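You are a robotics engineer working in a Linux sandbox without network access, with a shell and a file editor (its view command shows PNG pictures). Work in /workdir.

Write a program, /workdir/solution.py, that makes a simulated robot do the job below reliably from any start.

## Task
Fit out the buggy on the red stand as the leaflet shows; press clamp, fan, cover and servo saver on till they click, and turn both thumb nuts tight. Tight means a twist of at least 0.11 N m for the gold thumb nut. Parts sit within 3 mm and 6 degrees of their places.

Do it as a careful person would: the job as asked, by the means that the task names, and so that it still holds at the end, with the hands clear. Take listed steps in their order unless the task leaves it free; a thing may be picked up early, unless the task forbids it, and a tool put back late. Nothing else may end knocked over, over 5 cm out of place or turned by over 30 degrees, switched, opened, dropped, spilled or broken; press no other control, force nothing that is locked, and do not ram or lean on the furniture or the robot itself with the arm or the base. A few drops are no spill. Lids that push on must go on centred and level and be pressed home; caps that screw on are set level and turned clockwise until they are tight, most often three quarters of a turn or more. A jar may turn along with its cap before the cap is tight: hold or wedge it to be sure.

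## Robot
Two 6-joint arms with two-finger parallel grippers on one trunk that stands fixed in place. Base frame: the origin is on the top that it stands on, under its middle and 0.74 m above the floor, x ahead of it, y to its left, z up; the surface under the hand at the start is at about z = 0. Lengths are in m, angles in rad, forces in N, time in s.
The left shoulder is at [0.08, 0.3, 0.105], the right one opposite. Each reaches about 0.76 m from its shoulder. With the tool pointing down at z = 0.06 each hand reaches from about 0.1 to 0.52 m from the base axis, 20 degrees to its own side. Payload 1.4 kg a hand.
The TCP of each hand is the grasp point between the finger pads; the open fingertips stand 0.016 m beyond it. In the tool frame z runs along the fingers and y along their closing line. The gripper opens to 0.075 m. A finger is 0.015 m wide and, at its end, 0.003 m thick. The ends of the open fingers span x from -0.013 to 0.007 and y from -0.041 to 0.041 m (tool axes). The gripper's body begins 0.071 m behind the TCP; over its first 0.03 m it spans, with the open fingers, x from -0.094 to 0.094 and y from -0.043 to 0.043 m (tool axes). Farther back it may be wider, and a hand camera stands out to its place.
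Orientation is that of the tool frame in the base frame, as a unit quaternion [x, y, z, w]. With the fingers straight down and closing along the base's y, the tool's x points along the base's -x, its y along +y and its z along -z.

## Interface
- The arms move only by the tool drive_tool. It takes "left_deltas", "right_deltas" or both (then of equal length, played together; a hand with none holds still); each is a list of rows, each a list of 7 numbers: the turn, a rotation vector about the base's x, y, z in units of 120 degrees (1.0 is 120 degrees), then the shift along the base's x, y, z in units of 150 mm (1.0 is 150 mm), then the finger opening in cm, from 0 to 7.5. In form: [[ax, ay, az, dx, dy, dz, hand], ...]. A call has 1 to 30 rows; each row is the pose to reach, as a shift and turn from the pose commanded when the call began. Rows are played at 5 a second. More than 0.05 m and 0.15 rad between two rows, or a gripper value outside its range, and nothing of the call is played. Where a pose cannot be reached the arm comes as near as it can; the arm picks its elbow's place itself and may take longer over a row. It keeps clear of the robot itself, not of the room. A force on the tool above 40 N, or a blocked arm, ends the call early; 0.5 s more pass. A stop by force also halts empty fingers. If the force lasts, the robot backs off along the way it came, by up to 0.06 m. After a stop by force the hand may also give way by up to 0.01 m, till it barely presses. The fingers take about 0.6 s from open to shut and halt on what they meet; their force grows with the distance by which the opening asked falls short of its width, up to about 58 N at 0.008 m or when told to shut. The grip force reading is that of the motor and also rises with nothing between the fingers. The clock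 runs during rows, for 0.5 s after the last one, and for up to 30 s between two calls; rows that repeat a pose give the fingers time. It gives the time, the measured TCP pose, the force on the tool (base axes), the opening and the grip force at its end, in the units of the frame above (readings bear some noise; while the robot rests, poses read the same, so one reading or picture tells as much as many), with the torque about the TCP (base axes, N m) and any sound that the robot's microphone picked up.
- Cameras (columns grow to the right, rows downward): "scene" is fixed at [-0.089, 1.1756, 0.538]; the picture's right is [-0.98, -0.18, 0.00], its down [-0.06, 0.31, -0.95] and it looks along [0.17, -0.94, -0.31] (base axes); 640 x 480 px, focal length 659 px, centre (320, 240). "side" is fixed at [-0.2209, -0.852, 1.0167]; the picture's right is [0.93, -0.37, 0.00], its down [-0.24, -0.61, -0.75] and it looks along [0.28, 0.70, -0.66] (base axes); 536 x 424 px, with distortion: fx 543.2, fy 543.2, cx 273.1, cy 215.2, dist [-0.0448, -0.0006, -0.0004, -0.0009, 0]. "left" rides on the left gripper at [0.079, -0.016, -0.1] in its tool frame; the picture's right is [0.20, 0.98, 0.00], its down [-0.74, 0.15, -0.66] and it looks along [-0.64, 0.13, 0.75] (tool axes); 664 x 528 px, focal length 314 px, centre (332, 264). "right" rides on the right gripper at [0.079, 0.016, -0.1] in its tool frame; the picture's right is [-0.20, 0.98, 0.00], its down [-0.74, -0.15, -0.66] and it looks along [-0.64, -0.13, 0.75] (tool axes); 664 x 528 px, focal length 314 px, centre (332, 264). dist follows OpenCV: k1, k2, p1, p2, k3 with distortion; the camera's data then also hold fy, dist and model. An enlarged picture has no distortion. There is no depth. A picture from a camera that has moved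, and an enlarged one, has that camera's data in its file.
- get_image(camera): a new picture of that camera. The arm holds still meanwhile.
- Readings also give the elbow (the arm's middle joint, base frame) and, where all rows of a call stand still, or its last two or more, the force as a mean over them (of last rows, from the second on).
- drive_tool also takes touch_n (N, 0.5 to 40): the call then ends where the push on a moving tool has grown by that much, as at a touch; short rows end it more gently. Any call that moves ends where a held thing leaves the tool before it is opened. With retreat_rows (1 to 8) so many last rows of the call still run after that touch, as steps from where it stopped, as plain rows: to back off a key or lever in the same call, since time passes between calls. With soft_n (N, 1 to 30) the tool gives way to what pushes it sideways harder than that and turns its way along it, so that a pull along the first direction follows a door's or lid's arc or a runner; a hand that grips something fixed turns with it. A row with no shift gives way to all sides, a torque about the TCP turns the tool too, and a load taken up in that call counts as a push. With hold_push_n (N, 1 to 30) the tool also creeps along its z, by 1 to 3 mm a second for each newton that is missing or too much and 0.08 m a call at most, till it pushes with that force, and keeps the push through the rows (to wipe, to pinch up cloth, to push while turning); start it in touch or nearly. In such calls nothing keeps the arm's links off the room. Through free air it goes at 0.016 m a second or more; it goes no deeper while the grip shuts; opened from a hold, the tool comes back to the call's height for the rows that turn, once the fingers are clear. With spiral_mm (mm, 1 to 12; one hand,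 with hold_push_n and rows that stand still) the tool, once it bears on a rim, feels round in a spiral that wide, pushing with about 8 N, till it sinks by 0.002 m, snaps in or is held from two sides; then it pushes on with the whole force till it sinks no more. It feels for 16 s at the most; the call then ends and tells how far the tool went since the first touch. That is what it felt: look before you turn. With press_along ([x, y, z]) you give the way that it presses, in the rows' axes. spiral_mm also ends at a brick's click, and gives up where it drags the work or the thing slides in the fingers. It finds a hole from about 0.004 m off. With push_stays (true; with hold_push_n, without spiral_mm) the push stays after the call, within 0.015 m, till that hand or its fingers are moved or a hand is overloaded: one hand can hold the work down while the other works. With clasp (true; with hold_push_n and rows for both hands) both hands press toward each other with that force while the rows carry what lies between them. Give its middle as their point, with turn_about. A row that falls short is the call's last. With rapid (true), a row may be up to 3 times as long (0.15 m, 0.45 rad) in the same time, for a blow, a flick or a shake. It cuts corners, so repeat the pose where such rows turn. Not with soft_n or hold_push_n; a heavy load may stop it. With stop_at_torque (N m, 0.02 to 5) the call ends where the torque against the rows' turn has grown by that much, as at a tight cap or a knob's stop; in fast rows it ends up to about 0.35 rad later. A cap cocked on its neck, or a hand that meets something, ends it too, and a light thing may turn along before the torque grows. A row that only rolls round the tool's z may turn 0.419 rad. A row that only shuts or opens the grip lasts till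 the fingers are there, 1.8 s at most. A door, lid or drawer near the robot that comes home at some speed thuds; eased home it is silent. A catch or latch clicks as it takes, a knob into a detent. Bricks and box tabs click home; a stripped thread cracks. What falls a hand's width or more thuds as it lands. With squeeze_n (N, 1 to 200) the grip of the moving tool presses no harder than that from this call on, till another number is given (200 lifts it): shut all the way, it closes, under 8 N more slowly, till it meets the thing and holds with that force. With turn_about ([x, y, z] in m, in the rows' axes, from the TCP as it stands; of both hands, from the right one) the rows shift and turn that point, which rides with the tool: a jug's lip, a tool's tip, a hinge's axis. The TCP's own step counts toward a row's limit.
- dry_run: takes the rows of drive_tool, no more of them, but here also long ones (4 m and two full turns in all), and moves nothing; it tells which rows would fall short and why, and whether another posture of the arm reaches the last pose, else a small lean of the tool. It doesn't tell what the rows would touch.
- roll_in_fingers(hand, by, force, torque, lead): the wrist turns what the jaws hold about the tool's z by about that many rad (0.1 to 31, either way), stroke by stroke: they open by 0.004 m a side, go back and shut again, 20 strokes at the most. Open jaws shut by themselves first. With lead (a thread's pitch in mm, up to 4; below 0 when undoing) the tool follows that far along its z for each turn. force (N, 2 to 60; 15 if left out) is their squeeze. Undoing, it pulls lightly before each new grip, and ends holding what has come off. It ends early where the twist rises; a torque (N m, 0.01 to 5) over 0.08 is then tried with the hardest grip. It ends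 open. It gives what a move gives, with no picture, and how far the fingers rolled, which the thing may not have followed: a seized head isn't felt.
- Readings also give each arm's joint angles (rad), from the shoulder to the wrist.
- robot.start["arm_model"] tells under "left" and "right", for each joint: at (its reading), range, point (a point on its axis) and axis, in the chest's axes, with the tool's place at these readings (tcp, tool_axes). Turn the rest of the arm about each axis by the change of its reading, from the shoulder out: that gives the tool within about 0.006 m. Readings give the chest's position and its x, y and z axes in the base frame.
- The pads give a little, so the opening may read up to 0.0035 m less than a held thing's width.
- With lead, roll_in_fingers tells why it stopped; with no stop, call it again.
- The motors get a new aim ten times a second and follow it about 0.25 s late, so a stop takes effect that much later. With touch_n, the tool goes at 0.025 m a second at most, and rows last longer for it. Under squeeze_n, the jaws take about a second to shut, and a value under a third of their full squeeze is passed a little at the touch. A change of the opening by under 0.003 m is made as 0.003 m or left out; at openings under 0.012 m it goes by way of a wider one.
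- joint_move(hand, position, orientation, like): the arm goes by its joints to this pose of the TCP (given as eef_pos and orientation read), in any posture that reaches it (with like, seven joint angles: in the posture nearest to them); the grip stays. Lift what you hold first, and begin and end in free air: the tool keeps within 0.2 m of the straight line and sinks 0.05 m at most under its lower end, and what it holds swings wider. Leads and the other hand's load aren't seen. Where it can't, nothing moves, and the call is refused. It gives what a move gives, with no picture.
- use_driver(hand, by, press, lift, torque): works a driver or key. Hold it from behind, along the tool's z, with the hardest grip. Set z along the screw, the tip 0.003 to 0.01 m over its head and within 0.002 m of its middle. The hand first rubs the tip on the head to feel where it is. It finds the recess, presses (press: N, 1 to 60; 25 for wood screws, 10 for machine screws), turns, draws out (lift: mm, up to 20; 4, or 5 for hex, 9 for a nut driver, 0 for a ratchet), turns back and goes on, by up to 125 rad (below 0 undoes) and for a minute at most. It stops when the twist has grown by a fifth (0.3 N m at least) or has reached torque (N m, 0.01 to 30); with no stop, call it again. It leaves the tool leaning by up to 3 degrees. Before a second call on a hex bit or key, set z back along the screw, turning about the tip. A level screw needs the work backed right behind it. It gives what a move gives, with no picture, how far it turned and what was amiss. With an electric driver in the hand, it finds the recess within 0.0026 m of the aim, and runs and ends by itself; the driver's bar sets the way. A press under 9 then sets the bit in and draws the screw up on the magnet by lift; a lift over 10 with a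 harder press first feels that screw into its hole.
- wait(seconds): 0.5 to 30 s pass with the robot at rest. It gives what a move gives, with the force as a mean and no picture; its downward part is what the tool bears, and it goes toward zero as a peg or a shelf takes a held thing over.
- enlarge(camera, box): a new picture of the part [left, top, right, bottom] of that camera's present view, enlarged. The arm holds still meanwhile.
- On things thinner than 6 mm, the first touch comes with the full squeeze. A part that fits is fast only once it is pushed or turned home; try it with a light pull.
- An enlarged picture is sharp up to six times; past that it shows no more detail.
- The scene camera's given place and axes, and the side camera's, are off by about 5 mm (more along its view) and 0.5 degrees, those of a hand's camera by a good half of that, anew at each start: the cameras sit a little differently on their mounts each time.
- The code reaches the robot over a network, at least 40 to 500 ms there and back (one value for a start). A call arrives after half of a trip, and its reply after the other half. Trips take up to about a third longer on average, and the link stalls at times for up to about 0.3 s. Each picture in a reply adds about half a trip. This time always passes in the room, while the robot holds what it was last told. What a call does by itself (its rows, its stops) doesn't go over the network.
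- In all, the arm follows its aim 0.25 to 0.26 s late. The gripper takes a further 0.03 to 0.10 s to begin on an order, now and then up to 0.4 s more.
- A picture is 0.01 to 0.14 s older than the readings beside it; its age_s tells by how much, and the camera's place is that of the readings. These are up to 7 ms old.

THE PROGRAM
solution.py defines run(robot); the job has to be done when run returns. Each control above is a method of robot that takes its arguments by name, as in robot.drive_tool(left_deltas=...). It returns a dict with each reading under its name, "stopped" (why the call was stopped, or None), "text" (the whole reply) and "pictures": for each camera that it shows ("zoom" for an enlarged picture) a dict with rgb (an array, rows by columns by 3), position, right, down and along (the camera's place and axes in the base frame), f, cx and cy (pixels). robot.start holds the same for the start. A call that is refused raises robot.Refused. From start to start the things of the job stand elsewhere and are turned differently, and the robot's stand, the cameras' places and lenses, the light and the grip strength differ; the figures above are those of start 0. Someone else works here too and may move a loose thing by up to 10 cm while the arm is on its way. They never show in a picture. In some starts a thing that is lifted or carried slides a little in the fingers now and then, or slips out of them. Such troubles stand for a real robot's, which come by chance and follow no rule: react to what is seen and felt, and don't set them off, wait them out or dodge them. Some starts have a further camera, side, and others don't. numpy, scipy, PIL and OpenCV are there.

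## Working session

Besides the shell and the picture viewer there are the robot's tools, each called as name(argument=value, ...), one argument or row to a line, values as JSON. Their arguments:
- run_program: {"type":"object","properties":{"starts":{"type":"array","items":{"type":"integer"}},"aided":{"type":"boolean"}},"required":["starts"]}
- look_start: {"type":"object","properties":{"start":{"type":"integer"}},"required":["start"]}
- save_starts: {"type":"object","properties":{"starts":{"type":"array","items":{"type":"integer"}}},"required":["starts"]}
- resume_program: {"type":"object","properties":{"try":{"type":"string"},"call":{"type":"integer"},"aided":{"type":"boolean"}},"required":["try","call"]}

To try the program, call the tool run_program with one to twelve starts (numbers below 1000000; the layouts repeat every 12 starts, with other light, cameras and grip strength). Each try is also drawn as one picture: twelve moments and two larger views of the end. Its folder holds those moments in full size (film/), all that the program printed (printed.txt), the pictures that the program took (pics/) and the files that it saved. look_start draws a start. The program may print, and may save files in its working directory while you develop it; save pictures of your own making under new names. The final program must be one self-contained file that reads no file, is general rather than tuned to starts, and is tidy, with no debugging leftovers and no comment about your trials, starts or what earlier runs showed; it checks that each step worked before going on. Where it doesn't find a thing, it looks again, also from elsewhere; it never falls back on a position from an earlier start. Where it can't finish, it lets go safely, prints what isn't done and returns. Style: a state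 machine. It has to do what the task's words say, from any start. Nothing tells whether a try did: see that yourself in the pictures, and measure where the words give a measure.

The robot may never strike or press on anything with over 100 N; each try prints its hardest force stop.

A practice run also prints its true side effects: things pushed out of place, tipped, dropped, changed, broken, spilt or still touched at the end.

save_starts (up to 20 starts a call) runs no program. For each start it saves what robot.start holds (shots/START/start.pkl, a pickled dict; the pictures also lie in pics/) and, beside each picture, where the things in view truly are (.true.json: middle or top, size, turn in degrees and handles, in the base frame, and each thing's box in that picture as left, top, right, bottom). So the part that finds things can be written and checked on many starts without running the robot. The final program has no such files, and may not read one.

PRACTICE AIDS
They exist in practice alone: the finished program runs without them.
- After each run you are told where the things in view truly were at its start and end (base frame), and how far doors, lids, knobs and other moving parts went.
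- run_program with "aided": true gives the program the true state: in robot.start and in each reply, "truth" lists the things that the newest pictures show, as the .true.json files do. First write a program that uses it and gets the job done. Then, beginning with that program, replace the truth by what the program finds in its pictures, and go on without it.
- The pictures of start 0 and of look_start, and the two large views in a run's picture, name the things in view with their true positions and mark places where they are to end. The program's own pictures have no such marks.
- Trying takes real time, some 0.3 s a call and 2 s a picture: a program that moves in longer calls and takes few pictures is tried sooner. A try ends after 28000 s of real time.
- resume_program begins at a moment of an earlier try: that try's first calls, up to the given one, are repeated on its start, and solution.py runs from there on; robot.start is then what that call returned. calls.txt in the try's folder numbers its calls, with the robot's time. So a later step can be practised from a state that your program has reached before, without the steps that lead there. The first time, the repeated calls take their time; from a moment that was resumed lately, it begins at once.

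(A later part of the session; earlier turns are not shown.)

View /workdir/pics/a.png

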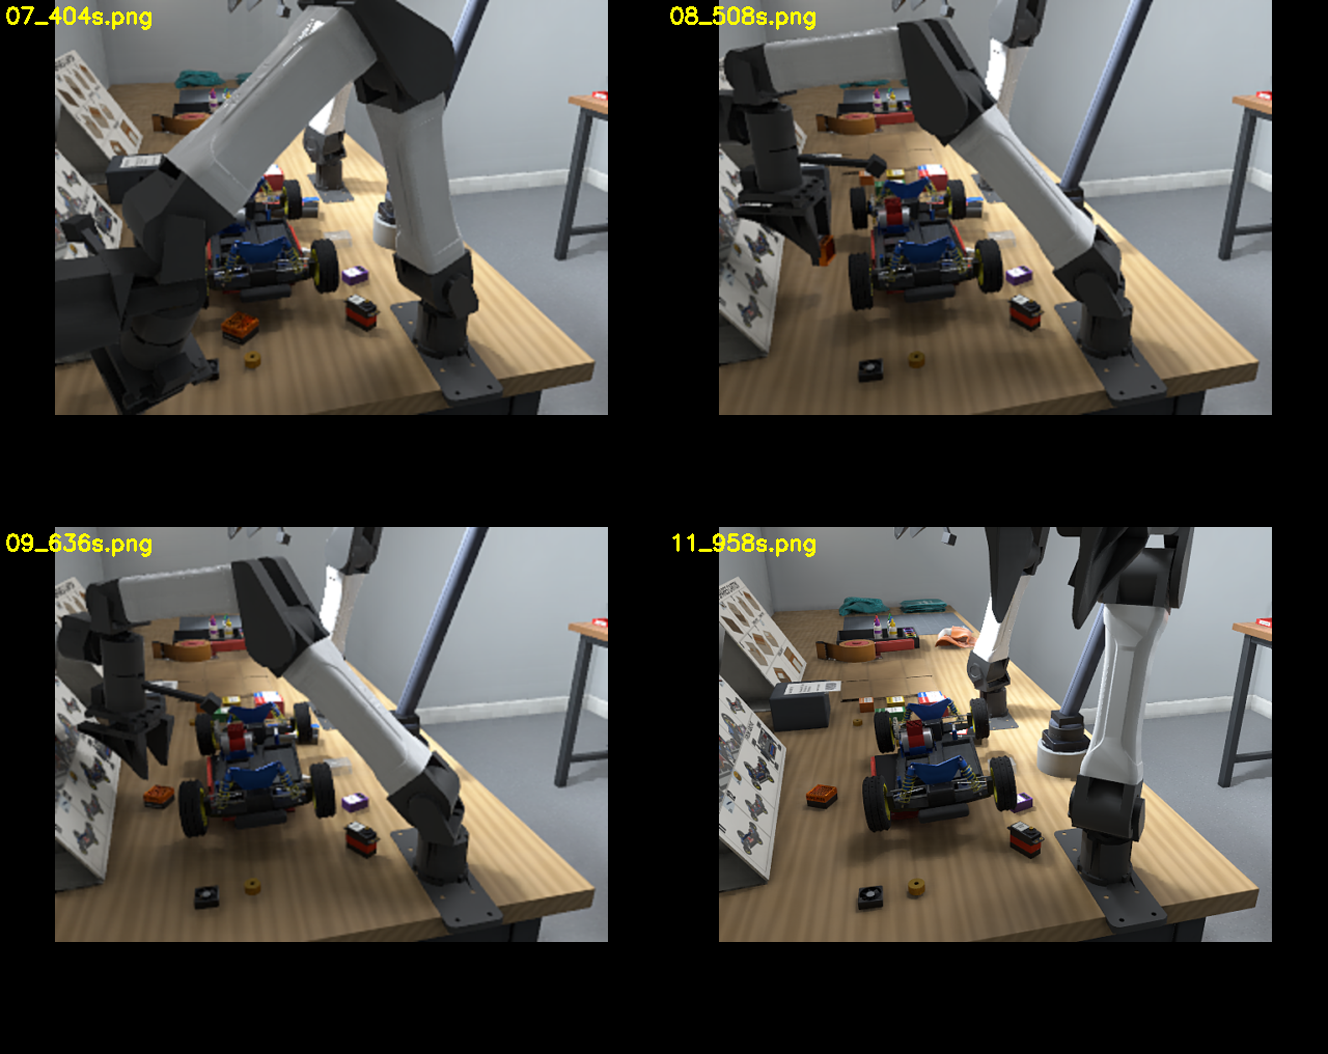

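```bash
cd /workdir; cat src/s6_arm.py
```

```text
from s5_planning import *  # DEV

# ----------------------------------------------------------------------------------------------------------------------
# An arm: its true kinematics, learnt from pictures of the buggy, its motion and its camera
# ----------------------------------------------------------------------------------------------------------------------
OPEN = 0.075
LINK_WEIGHTS = ((1, 12.2, (0, 0, 0.132)), (2, 8.3, (-0.054, 0, 0.122)), (3, 4.5, (0, 0, 0.055)), (4, 3.4, (0, 0, 0)),
                (5, 5.4, (0.005, 0, 0.07)))
JOINT_LAG = np.array([0.004, 0.014, 0.007, 0.007, 0.010, 0.005])
JOINT_STIFFNESS = np.array([80, 80, 80, 10, 10, 10])
JOINT_LEVERS = np.array([0.35, 0.35, 0.3, 0.25, 0.18, 0.06])
JOINT_PLAY = np.array([0.002, 0.002, 0.002, 0.003, 0.003, 0.004])
ERROR_SPREAD = np.r_[0.025, 0.025, 0.01, 0.006, 0.008, 0.02,        # the arm's foot: shift and turn
                     0.001, 0.012, 0.012, 0.06, 0.06, 0.06,         # the joints' zeros
                     0.001, 0.002, 0.003, 0.008, 0.008, 0.005,      # the joints' give, rad per N m
                     0.0015, 0.0015, 0.0015, 0.005, 0.005, 0.001]   # the hand on the wrist: shift and turn


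class Trouble(Exception):
    """A step did not go as it should."""


class Stopped(Trouble):
    """The robot has ended a move early."""


class Link:
    """The connection to the robot, with its latest readings."""

    def __init__(self, robot):
        self.robot, self.state, self.clicks, self.calls = robot, robot.start, 0, 0

    def tell(self, news):
        print(f'{self.state["clock"]:5.0f} s: {news}')

    def call(self, name, **arguments):
        self.calls += 1
        try:
            reply = getattr(self.robot, name)(**arguments)
        except self.robot.Refused as refusal:
            raise Trouble(f'{name} was refused: {refusal}') from None
        self.clicks += any(sound in str(reply.get('heard')) for sound in ('click', 'snap'))
        if 'left_eef_pos' in reply:
            self.state = reply
        return reply


def camera_of(picture):
    return pose(squared_up(np.array([picture[k] for k in ('right', 'down', 'along')]).T), picture['position'])


def gravity_torques(frames):
    moment, weight, torques = 0, 0, []
    for k, mass, centre in reversed(LINK_WEIGHTS):
        moment, weight = moment + mass * apply(frames[k], centre), weight + mass
        lever, axis = moment - weight * frames[k][..., :3, 3], frames[k][..., :3, JOINT_AXES[k]]
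        torques.append(lever[..., 0] * axis[..., 1] - lever[..., 1] * axis[..., 0])
    return np.stack([0 * torques[0]] + torques[::-1], -1)


class Sight:
    """Pictures taken from one posture, and where the camera then stood."""

    def __init__(self, arm, views, q):
        self.arm, self.views, self.q, self.gap = arm, views, q, arm.gap
        self.camera = arm.tool(q) @ arm.mount

    @property
    def tool(self):
        return self.camera @ inv(self.arm.mount)

    @property
    def hand(self):
        return hand_shape(round(self.gap / MM)), inv(self.arm.mount)

    def seen(self, things):
        """(shape, pose) pairs as the camera has them, and the hand."""
        return [(shape, inv(self.camera) @ where) for shape, where in things] + [self.hand]


class Arm:
    def __init__(self, link, hand):
        self.link, self.hand = link, hand
        self.stated_mount = inv(forward(hand, self.q)) @ camera_of(link.state['pictures'][hand])
        self.commanded, self.grip, self.load, self.held = self.q, OPEN, None, None
        self.sag, self.push = np.zeros(6), np.zeros(6)
        self.unlearn()
        self.take_heart()

    def unlearn(self):
        self.origin, self.errors, self.mount = np.eye(4), np.zeros(len(ERROR_SPREAD)), camera_mount(self.hand)
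        self.covariance, self.fixes = np.diag(ERROR_SPREAD ** 2), []

    def take_heart(self):
        """Forgets the poses in which something has gone wrong, and keeps no farther off the robot's body than usual."""
        self.failures, self.shyness = [], 0.005

    def reading(self, name):
        return np.array(self.link.state[f'{self.hand}_{name}'], float)

    @property
    def q(self):
        """The joint readings, refined by the finer reading of the tool's place."""
        a, s = self.reading('joint angles'), -SIDE[self.hand]
        q = np.array([s * a[0], a[1], a[3], a[4], s * (a[5] - np.pi / 2), s * a[6]])
        slopes = jacobian(self.hand, q)[:3]
        miss = self.reading('eef_pos') - forward(self.hand, q)[:3, 3]
        return q + slopes.T @ np.linalg.solve(slopes @ slopes.T + 0.02 * np.eye(3), miss)

    @property
    def gap(self):
        return float(self.reading('opening'))

    @property
    def base(self):
        return self.origin @ nudge(self.errors[:6])

    # Kinematics

    def bend(self, q, errors):
        """How far the true joint angles lie from their readings."""
        return errors[6:12] + errors[12:18] * gravity_torques(link_frames(self.hand, q + errors[6:12]))

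    def frames(self, q, errors=None):
        errors = self.errors if errors is None else errors
        base = self.origin @ nudge(errors[:6])
        frames = [base @ frame for frame in link_frames(self.hand, q + self.bend(q, errors))]
        return frames[:-1] + [frames[-1] @ nudge(errors[18:])]

    def tool(self, q=None):
        return self.frames(self.q if q is None else q)[-1]

    def solve(self, tools):
        """The joint readings at which the tool truly has these poses, and their distance from the limits."""
        true, margin = inverse(self.hand, inv(self.base) @ tools @ inv(nudge(self.errors[18:])))
        q = true - self.errors[6:12]
        for _ in range(2):
            q = true - self.bend(q, self.errors)
        return q, np.minimum(margin, np.minimum(q - LOWER, UPPER - q).min(-1))

    def misses(self, q, buggy, errors):
        """By what step the buggy, seen at these poses in the camera, lies off the world's origin."""
        return step_of(self.frames(q, errors)[-1] @ self.mount @ buggy)

    def slopes(self, q, buggy):
        here = self.misses(q, buggy, self.errors)
        steps = np.eye(len(self.errors)) * 1e-5
        return here, np.stack([(self.misses(q, buggy, self.errors + step) - here) / 1e-5 for step in steps], -1)

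    @staticmethod
    def scatter(slopes):
        """The covariance that the play in the joints leaves."""
        play = slopes[..., 6:12] * JOINT_PLAY
        return play @ np.swapaxes(play, -1, -2) + np.diag(np.square([0.0003] * 3 + [0.001] * 3))

    def doubt(self, sight):
        """The covariance of the world's pose in a sight."""
        slopes = self.slopes(sight.q, inv(sight.camera))[1]
        return slopes @ self.covariance @ slopes.T + self.scatter(slopes)

    def learn(self, q, fit):
        """Adds one sighting of the buggy and fits the arm's errors to all of them."""
        self.fixes.append((q, fit.where, fit.information))
        postures, seen, information = map(np.array, zip(*self.fixes))
        for _ in range(3):
            miss, slopes = self.slopes(postures, seen)
            weight = np.linalg.solve(np.eye(6) + information @ self.scatter(slopes), information)
            if len(self.fixes) > 4:
                weight /= 1 + np.einsum('ni,nij,nj->n', miss, weight, miss)[:, None, None] / 40
            weighted = np.swapaxes(slopes, 1, 2) @ weight
            self.covariance = np.linalg.inv((weighted @ slopes).sum(0) + np.diag(ERROR_SPREAD ** -2.0))
            self.errors -= self.covariance @ (np.einsum('nij,nj->i', weighted, miss) + self.errors / ERROR_SPREAD ** 2)

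    # Motion

    def rows(self, commands, grip=None, **options):
        """Plays joint commands, one to a row."""
        self.grip = self.grip if grip is None else grip
        commands = np.clip(commands, LOWER, UPPER)
        for first in range(0, len(commands), 30):
            start, tools = forward(self.hand, self.commanded), forward(self.hand, commands[first:first + 30])
            turns = turn_of(tools[:, :3, :3] @ start[:3, :3].T) / (120 * DEG)
            shifts = (tools[:, :3, 3] - start[:3, 3]) / 0.15
            rows = np.c_[turns, shifts, np.full(len(tools), np.clip(self.grip, 0, OPEN) * 100)]
            reply = self.link.call('drive_tool', **{f'{self.hand}_deltas': rows.tolist()}, **options)
            self.commanded = commands[first + len(tools) - 1]
            if reply['stopped'] or 'out of reach' in reply['text']:
                self.shyness += 0.004 * ("robot's body" in reply['text'])
                self.relax()
                raise Stopped(f'the {self.hand} arm stopped: {reply["stopped"] or "a pose was out of reach"}')

    def relax(self):
        """Commands the posture that the arm is in, which takes all force off it."""
        self.commanded, self.push = self.q, np.zeros(6)
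        tool = forward(self.hand, self.commanded)
        self.link.call('joint_move', hand=self.hand, position=tool[:3, 3].tolist(),
                       orientation=Rotation.from_matrix(tool[:3, :3]).as_quat().tolist(),
                       like=self.reading('joint angles').tolist())

    def play(self, commands, grip=None, **options):
        """Plays commands with as many rows between them as a row's limits ask for."""
        rows = [self.commanded]
        for q in np.clip(commands, LOWER, UPPER):
            for count in itertools.count(1):
                way = np.linspace(rows[-1], q, count + 1)
                tools = forward(self.hand, way)
                distance, angle = apart(tools[:-1], tools[1:])
                if distance.max() < 0.045 and angle.max() < 0.14:
                    break
            rows += list(way[1:])
        self.rows(rows[1:], grip, **options)

    def follow(self, way, grip=None, push=0, **options):
        """Moves through postures, leading each joint by as much as its friction makes it trail."""
        lead, commands = np.clip(self.commanded - self.q - self.offset(self.q) - self.push, -JOINT_LAG, JOINT_LAG), []
        for a, b in zip([self.q, *way], way):
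            lead = np.clip(lead + 4 * (b - a), -JOINT_LAG, JOINT_LAG)
            commands.append(b + 0.9 * lead + self.offset(b))
        pushes, self.push = np.linspace(self.push, push + np.zeros(6), len(way) + 1)[1:], push + np.zeros(6)
        self.play(commands + pushes, grip, **options)

    def glide(self, tools, step=0.012, grip=None, force=None, point=None):
        """Moves the tool on straight lines through some poses, by `step` a row, and builds up a force at a point."""
        way = []
        for a, b in zip([self.tool(), *tools], tools):
            distance, angle = apart(a, b)
            way += list(between(a, b, np.linspace(0, 1, int(max(distance, 0.15 * angle) / step) + 2)[1:]))
        way = self.solve(np.array(way))[0]
        self.follow(way, grip, 0 if force is None else self.bearing(way[-1], force, point))

    def settle(self, tool, tolerance, tries=3):
        """Works the joints through their friction till the tool has a pose; its height may be twice as far off.

        After so many tries it goes on only while the tool is far off.
        """
        goal = self.solve(tool)[0]
        for allowed in [tolerance] * tries + [tolerance + 0.0012] * 3:
            q, here = self.q, self.tool()
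            if norm((here - tool)[:3, 3] * (1, 1, 0.5)) < allowed and apart(here, tool)[1] < 15 * allowed:
                return
            sign, off = np.sign(goal - q), np.abs(goal - q) * JOINT_LEVERS > 0.0003
            first = np.where(off, q + self.offset(q) + 0.6 * sign * JOINT_LAG, self.commanded)
            last = np.where(off, goal + self.offset(q) + 0.85 * sign * JOINT_LAG, self.commanded)
            self.play(np.linspace(first, last, 3))
            moved = (self.q - q) * sign > 0.001
            self.sag = self.sag + off * np.where(moved, 0.4 * (goal - self.q), 0.0015 * sign)

    def bearing(self, q, force, point=None):
        """How far the joints' commands have to lie beyond a posture for the tool to bear on a point with a force."""
        lever = np.zeros(3) if point is None else point - self.tool(q)[:3, 3]
        return np.r_[force, np.cross(lever, force)] @ jacobian(self.hand, q + self.errors[6:12]) / JOINT_STIFFNESS

    def offset(self, q):
        """What is added to a command to bear the load, and for the sag that has been found in this posture."""
        return self.sag + (self.bearing(q, Z * self.load.kind.weight) if self.load else 0)

    def set_grip(self, gap, squeeze=200):
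        self.rows([self.commanded] * 2, gap, squeeze_n=squeeze)

    # Pictures

    def picture(self, box=None):
        if box is None:
            return self.link.call('get_image', camera=self.hand)['pictures'][self.hand]
        return self.link.call('enlarge', camera=self.hand, box=[float(v) for v in box])['pictures']['zoom']

    def look(self, boxes=(None,)):
        pictures = [self.picture(box) for box in boxes]
        q = inverse(self.hand, camera_of(pictures[0]) @ inv(self.stated_mount))[0]
        return Sight(self, [View(picture) for picture in pictures], q)


LENS = np.array([332, 264, 313.8])


def box_round(points, least=2.0, most=5.0):
    """The box of a hand camera's picture that shows points given in the camera's frame, enlarged within bounds."""
    pixels = points[:, :2] / np.maximum(points[:, 2:], 0.02) * LENS[2] + LENS[:2]
    low, high = pixels.min(0), pixels.max(0)
    half = LENS[:2] / np.clip((2 * LENS[:2] / (high - low + 1)).min(), least, most)
    middle = np.clip((low + high) / 2, half, 2 * LENS[:2] - half)
    return [*(middle - half), *(middle + half)]


def cameras_facing(target, distances, elevations, azimuths, pixel=(332, 115)):
    """Camera poses, in every spin, that show the target at a given pixel."""
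    distance, elevation, azimuth, spin = [
        a.ravel() for a in np.meshgrid(distances, elevations, azimuths, np.arange(24) * 15 * DEG)]
    ray = unit(np.r_[pixel - LENS[:2], LENS[2]])
    to_axis = turn(unit(np.cross(ray, Z)) * np.arccos(ray[2]))
    aim = rot(2, azimuth) @ rot(1, -np.pi / 2 - elevation)
    return pose(aim @ rot(2, spin) @ to_axis, target - distance[:, None] * aim[:, :, 2])
```

```bash
cd /workdir; cp solution.py bak/solution_043.py; cat > solution.py <<'E'
def run(robot):
    s = robot.start
    print({k: s[k] for k in s if k.startswith('left_') or k == 'clock'})
    print(s.get('text', '')[:600])
E
sed -n 1,140p src/s3_models.py
```

```text
from s2_shapes import *  # DEV

# ----------------------------------------------------------------------------------------------------------------------
# The buggy on its stand, in the buggy's frame: the origin lies on the table midway between the axles, y points to the
# nose and z up
# ----------------------------------------------------------------------------------------------------------------------
DECK = 43.0


def buggy_shape():
    deck = [
        *tray('black', -36, 0, 48.2, 136.2, (DECK, 50), 2), *tray('black', 32, -17, 35.2, 35.2, (DECK, 47.5), 2),
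        *tray('black', 32, 31, 37.2, 25.2, (DECK, 47.5), 2), *tray('black', 32, 76, 41.2, 21.2, (DECK, 51.6), 2),
        block('blue', (6.2, 53.6), (-85.8, -50.2), (DECK, 44.5)), block('blue', (-0.9, 0.7), (-79.7, -56.3), (DECK, 53.5)),
        block('black', (63.5, 65.8), (-43.5, 87.6), (DECK, 48)), block('black', (-65.9, -63.5), 175.2, (DECK, 48)),
    ]
    for s in (-1, 1):
        deck += [
            disc('blue', 2, 8.2, DECK, 66.5, (-36, 80 * s), 16), disc('white', 2, 5, 66.5, 78, (-36, 80 * s), 16),
            block('blue', (16.3, 43.8), (-68 + 18.6 * s, -68 + 21.8 * s), (DECK, 59.4)),
            block('blue', (55.6, 58.2), (-68 + 8.4 * s, -68 + 20.6 * s), (DECK, 69.4)),
            block('blue', (32 + 22.8 * s, 32 + 27.7 * s), (70.3, 81.7), (DECK, 67.6)),
        ]
    nose = [(a * x, y) for x, y in ((40, 98), (32.2, 118), (20, 149.6)) for a in (-1, 1)]
    body = [
        prism('plate', [(a * x, b * y) for x, y in ((65.8, 89.7), (40, 98)) for a in (-1, 1) for b in (-1, 1)], 2, 40, DECK),
        *mirrored([prism('plate', nose, 2, 40, DECK)], 1),
        block('stand', 139.6, 175, (32, 40)), *mirrored([block('stand', (66, 71), 90, (40, 48.1))]),
        block('black', 41, (113.8, 149), (DECK, 70.2)), block('black', 43.4, (-113.4, -147), (DECK, 76)),
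        block('black', 24.8, (-113.4, -95), (DECK, 78.7)), block('black', 71, (147, 167.4), (40.5, 50.5)),
        disc('white', 0, 55.3, 66, 70.3, (-101, 62.5)),
    ]
    side = [disc('black', 0, 70.4, 74.4, 99, (y, 62)) for y in (-130, 130)] + [disc('black', 2, 6, DECK, 61.6, (22, 104), 12)]
    side += [prism('blue', [(0, z), (16.7, z), (37.9, 106.2), (35.3, 111.6), (0, 101.1)], 1, y, y + 3)
             for y, z in ((131.7, 70.2), (-125.4, 76))]
    side += mirrored([prism('black', [(20, 113.2), (20, 146.8), (64.5, 140), (64.5, 120)], 2, DECK, 47.5),
                      block('black', (64.5, 74), (123.8, 136.2), (DECK, 72.5))], 1)
    rods = [rod('any', (36, y, 106), (55, y, 50), 17) for y in (141, -134)] + [rod('any', (22, 104, 55), (72, 118, 55), 3)]
    rods += [rod('any', (20, y, z), (72, y, z), 4) for y in (130, -130) for z in (58, 70)]
    rods = mirrored(rods) + [rod('any', (13, -101, 63), (66, -101, 63), 4), rod('any', (-22, 104, 55), (22, 104, 55), 4)]
    foot = [block('any', 112, 140, (0, 6)), disc('any', 2, 54, 6, 32, sides=16)]
    return Shape(deck + body + mirrored(side), rods + foot)


BUGGY = buggy_shape()


# ----------------------------------------------------------------------------------------------------------------------
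# The kit. A part's frame has the buggy's axes once the part is seated, and its origin in the underside.
# ----------------------------------------------------------------------------------------------------------------------
class Kind:
    """A sort of part.

    seats: where its origin belongs. base: the kind that it sits on. turns: how often it looks the same in a full turn.
    grips: for each way to pinch it, the heading of the closing line, the width and the spots where the fingertips may end.
    pinches: more such ways, which serve only to move it about on the table.
    entry: how far above its seat it comes level with anything that may stop it.
    rim: how far above its seat it rests where it has missed its tray, stud or cradle.
    corner: the corner of its underside, where it goes into a tray; negative where it goes over one, 0 where it is round.
    button: where it is pressed till it clicks. weight: in N.
    sides: which of its directions may point down when it has fallen over.
    drop: how far above its seat it is let go, where the fingers have no room further down.
    """

    def __init__(self, name, shape, seats, grips, rim, entry=None, turns=1, corner=None, button=None, base=None,
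                 sides=(), weight=0.2, drop=0, pinches=()):
        self.name, self.shape, self.turns, self.base, self.weight = name, shape, turns, base, weight
        self.seats = [pose(p=np.array(seat) * MM) for seat in seats]
        self.rests = np.array([np.eye(4)] + [lying_on(shape, unit(np.array(side))) for side in sides])
        self.grips, self.pinches = [[(heading * DEG, width * MM, np.array(places) * MM) for heading, width, places in ways]
                                    for ways in (grips, pinches)]
        self.rim, self.entry, self.drop = rim * MM, (entry or rim) * MM, drop * MM
        self.button, self.corner = [None if v is None else np.array(v) * MM for v in (button, corner)]
        self.alike = flat(0, 0, 0, np.arange(turns) * 2 * np.pi / turns)


def lying_on(shape, side):
    r = turn(unit(np.cross(Z, side) + 1e-9 * X) * np.arccos(-side[2]))
    return pose(r, np.r_[-r[:2] @ shape.middle, -(np.vstack(shape.solids[:shape.exact]) @ r[2]).min()])


def spots(xs, ys, zs):
    return list(itertools.product(xs, ys, zs))


def motor_kind():
    axis = (0, 18)
    solids = [disc('silver', 0, 36, -23.4, 25, axis), disc('black', 0, 33.7, -26.4, -23.4, axis),
              disc('silver', 0, 11.5, 25, 28.5, axis, 16), disc('gold', 0, 12, 31.2, 36.8, axis, 16)]
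    shape = Shape(solids, [disc('any', 0, 3, 28.5, 31.2, axis, 8)], 0.99)
    return Kind('motor', shape, [(29, -68, 44.5)], [(90, 36, spots((0, -10, 10, -19, 20), [0], [13]))], 9, 23,
                weight=1.6, drop=2.5, sides=[-X])


def clamp_kind():
    angles = np.linspace(0, np.pi / 2, 6)
    half = [prism('red', [(r * np.cos(a), 3 + r * np.sin(a)) for r in (18.4, 21.9) for a in pair], 0, -12.9, 12.9)
            for pair in zip(angles, angles[1:])] + [block('red', 25.8, (18.4, 21.9), (0, 3))]
    fins = [block('red', 25.8, (y - 0.8, y + 0.8), (4 + np.sqrt(18.4 ** 2 - y ** 2), 33.7)) for y in range(-15, 16, 5)]
    grips = [(0, 25.8, spots([0], [0], [25])), (90, 43.8, spots((0, -5, 5), [0], (3.5, 6.5)))]
    return Kind('clamp', Shape(mirrored(half, 1) + fins), [(30, -68, 59.5)], grips, 3, 21, 2, button=(0, 0, 33.7),
                sides=[-X, X, Z, Y + 0.21 * Z, -Y + 0.21 * Z])


def controller_kind():
    grooves = [block('groove', 29, (k * 3.66 - 1.21, k * 3.66 + 1.21), (19, 19.7)) for k in range(-3, 4)]
    solids = [rounded('black', 34, 34, (0, 11.8), 0.6), block('orange', 34, 34, (11.8, 19.65)), *grooves,
              *tray('orange', 0, 0, 29, 29, (19.65, 22.85), 1.8)]
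    grips = [(0, 34, spots([0], (0, -11, 11), (9, 5))), (90, 34, spots((0, -11, 11), [0], (9, 5)))]
    return Kind('speed controller', Shape(solids, looks=0.991), [(32, -17, DECK)], grips, 4, turns=2, corner=(17, 17),
                weight=0.5, sides=[Z, X, -X, Y, -Y])


def fan_kind():
    shape = Shape([rounded('black', 28, 28, (0, 11.1), 1), disc('white', 2, 9.2, 10.8, 11.15, sides=20)], looks=0.985)
    grips = [(0, 28, spots([0], (0, -9, 9), [6]))]
    return Kind('fan', shape, [(32, -17, DECK + 19.7)], grips, 3.2, turns=4, corner=(14, 14), button=(0, 0, 11),
                base='speed controller', sides=[Z, Y, -Y])


def receiver_kind():
    shape = Shape([rounded('purple', 36, 24, (0, 16), 0.9), block('white', (-16.1, 5), 20.2, (15.5, 16.1)),
                   block('black', (7.5, 15.5), 19, (15.5, 16.1))], looks=0.992)
    grips = [(0, 36, spots([0], (0, -7, 7), (7, 5))), (90, 24, spots((0, -12, 12), [0], (7, 5)))]
    return Kind('receiver', shape, [(32, 31, DECK)], grips, 4, corner=(18, 12), sides=[Z, X, -X, Y, -Y])


def cover_kind():
    grips = [(0, 45.6, spots([0], (0, -11, 11), [7])), (90, 33.6, spots((0, -16, 16), [0], [7]))]
    shape = Shape([rounded('clear', 45.4, 33.4, (0, 19), 1.2)])
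    return Kind('cover', shape, [(32, 31, DECK)], grips, 7.5, 16, 2, (-21, -15), (0, 0, 19), sides=[Z, X, -X, Y, -Y])


def servo_kind():
    solids = [rounded('black', 39.9, 19.8, (0, 34.1), 1.1), block('band', 40, 19.9, (9.5, 21.2)),
              block('black', 54, 17.8, (26.5, 28.1)), block('white', (0, 18.2), 16.3, (34, 34.2)),
              disc('black', 2, 13.2, 34.1, 37.8, (-10.1, 0), 20), disc('gold', 2, 5.7, 37.8, 41, (-10.1, 0), 16)]
    grips = [(90, 20, spots((0, -11, 11), [0], (18, 12)))]
    return Kind('servo', Shape(solids, looks=0.993), [(32, 76, DECK)], grips, 8.6, 25, corner=(20, 10), weight=0.5,
                pinches=[(90, 20, spots((-18, 18), [0], (18, 27))), (0, 54, spots([0], (0, -6, 6), [23]))],
```

resume_program(
  try="043_start82",
  call=253,
)

```text
start 82: the program ran to its end; ended at 528 s after 0 calls; force stops 0; side effects: buggy esc is still touched; buggy rear right is still touched; picture: runs/044_start82/film.png
truly, at the start (base frame, m): silver buggy motor middle [0.412, -0.019, 0.018], turned 138.0 degrees; orange speed controller middle [0.307, 0.222, 0.012], turned 135.0 degrees; purple receiver middle [0.121, 0.122, 0.008], turned 110.0 degrees; red banded servo middle [0.146, 0.234, 0.021], turned -151.0 degrees; long stick pack middle [0.186, -0.159, 0.012], turned -15.0 degrees; blue battery strap middle [0.191, -0.226, 0.007], turned 1.0 degrees; red finned motor clamp middle [0.39, -0.151, 0.013], turned 117.0 degrees; black cooling fan middle [0.352, 0.289, 0.006], turned 177.0 degrees; clear receiver cover middle [0.116, -0.006, 0.01], turned -91.0 degrees; white servo saver middle [0.178, 0.024, 0.006], turned -27.0 degrees; gold thumb nut middle [0.298, 0.284, 0.006], turned 53.0 degrees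; gold thumb nut middle [0.364, -0.3, 0.006], turned 135.0 degrees; club address label middle [0.45, -0.358, 0.075], turned -90.0 degrees; label feeder middle [0.476, -0.358, 0.038], turned -90.0 degrees; front right buggy wheel middle [0.357, 0.175, 0.062], turned to -0.0 degrees (shut 0.0, open 360.0); boxed shocks middle [0.292, -0.32, 0.011], turned -90.0 degrees
truly, at the end (base frame, m): silver buggy motor middle [0.293, -0.021, 0.065], turned -4.0 degrees; orange speed controller middle [0.441, 0.022, 0.022], turned -20.0 degrees; purple receiver middle [0.121, 0.122, 0.008], turned 110.0 degrees; red banded servo middle [0.146, 0.234, 0.021], turned -151.0 degrees; long stick pack middle [0.186, -0.159, 0.012], turned -15.0 degrees; blue battery strap middle [0.191, -0.226, 0.007], turned 1.0 degrees; red finned motor clamp middle [0.29, -0.021, 0.08], turned -94.0 degrees; black cooling fan middle [0.352, 0.289, 0.006], turned 177.0 degrees; clear receiver cover middle [0.116, -0.006, 0.01], turned -91.0 degrees; white servo saver middle [0.178, 0.024, 0.006], turned -27.0 degrees; gold thumb nut middle [0.298, 0.284, 0.006], turned 53.0 degrees; gold thumb nut middle [0.364, -0.3, 0.006], turned 135.0 degrees; buggy leaflet middle [0.582, 0.022, 0.133], turned -87.0 degrees; rear right buggy wheel middle [0.341, -0.087, 0.06], turned to 6.3 degrees (shut 0.0, open 360.0); front right buggy wheel middle [0.36, 0.172, 0.06], turned to -0.4 degrees (shut 0.0, open 360.0); buggy chassis middle [0.266, 0.058, 0.081], turned -94.0 degrees
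truly, parts that move: front right buggy wheel turns from 0 (shut) to 360 (open) degrees: -0 at the start, -0.4 to -0 on the way, -0.4 at the end; front left buggy wheel turns from 0 (shut) to 360 (open) degrees: -0 at the start, -0 to -0 on the way, -0 at the end; rear right buggy wheel turns from 0 (shut) to 360 (open) degrees: -0 at the start, -0 to 73.5 on the way, 6.3 at the end; rear left buggy wheel turns from 0 (shut) to 360 (open) degrees: -0 at the start, -0 to -0 on the way, -0 at the end; brown spares carton left bottom flap turns from 90 (shut) to 0 (open) degrees: 0 at the start, 0 to 0 on the way, 0 at the end; brown spares carton left wall turns from 90 (shut) to 0 (open) degrees: 2 at the start, 2 to 2 on the way, 2 at the end; brown spares carton front bottom flap turns from 90 (shut) to 0 (open) degrees: 0 at the start, 0 to 0 on the way, 0 at the end
{'clock': 527.5, 'left_eef_pos': [0.43, 0.0084, 0.0363], 'left_orientation': [0.776, 0.591, 0.214, -0.05], 'left_force': [2.1, 0.0, 4.7], 'left_wrist_torque': [0.09, 0.13, 0.42], 'left_opening': 0.0333, 'left_gripper_force': 56.4, 'left_joint angles': [0.887, 1.084, 0.0, 0.67, 1.478, 2.005, -0.934], 'left_elbow': [0.22, 0.1039, 0.229]}
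clock: 527.5
left_eef_pos: [0.43, 0.0084, 0.0363]
left_orientation: [0.776, 0.591, 0.214, -0.05]
left_force: [2.1, 0.0, 4.7]
left_wrist_torque: [0.09, 0.13, 0.42]
left_opening: 0.0333
left_gripper_force: 56.4
left_joint angles: [0.887, 1.084, 0.0, 0.67, 1.478, 2.005, -0.934]
left_elbow: [0.22, 0.1039, 0.229]
right_eef_pos: [0.2254, -0.5114, 0.3786]
right_orientation: [0.389, 0.803, -0.197, 0.405]
right_force: [0.2, 0.5, 0.4]
right_wrist_torque: [-0.01, -0.02, 0.02]
right_opening: 0.0574
right_gripper_force: 0.1
right_joint angles: [-0.908, -0.286, 0.0, 1.192, 1.302, 1.569, -0.003]
right_elbow:
```

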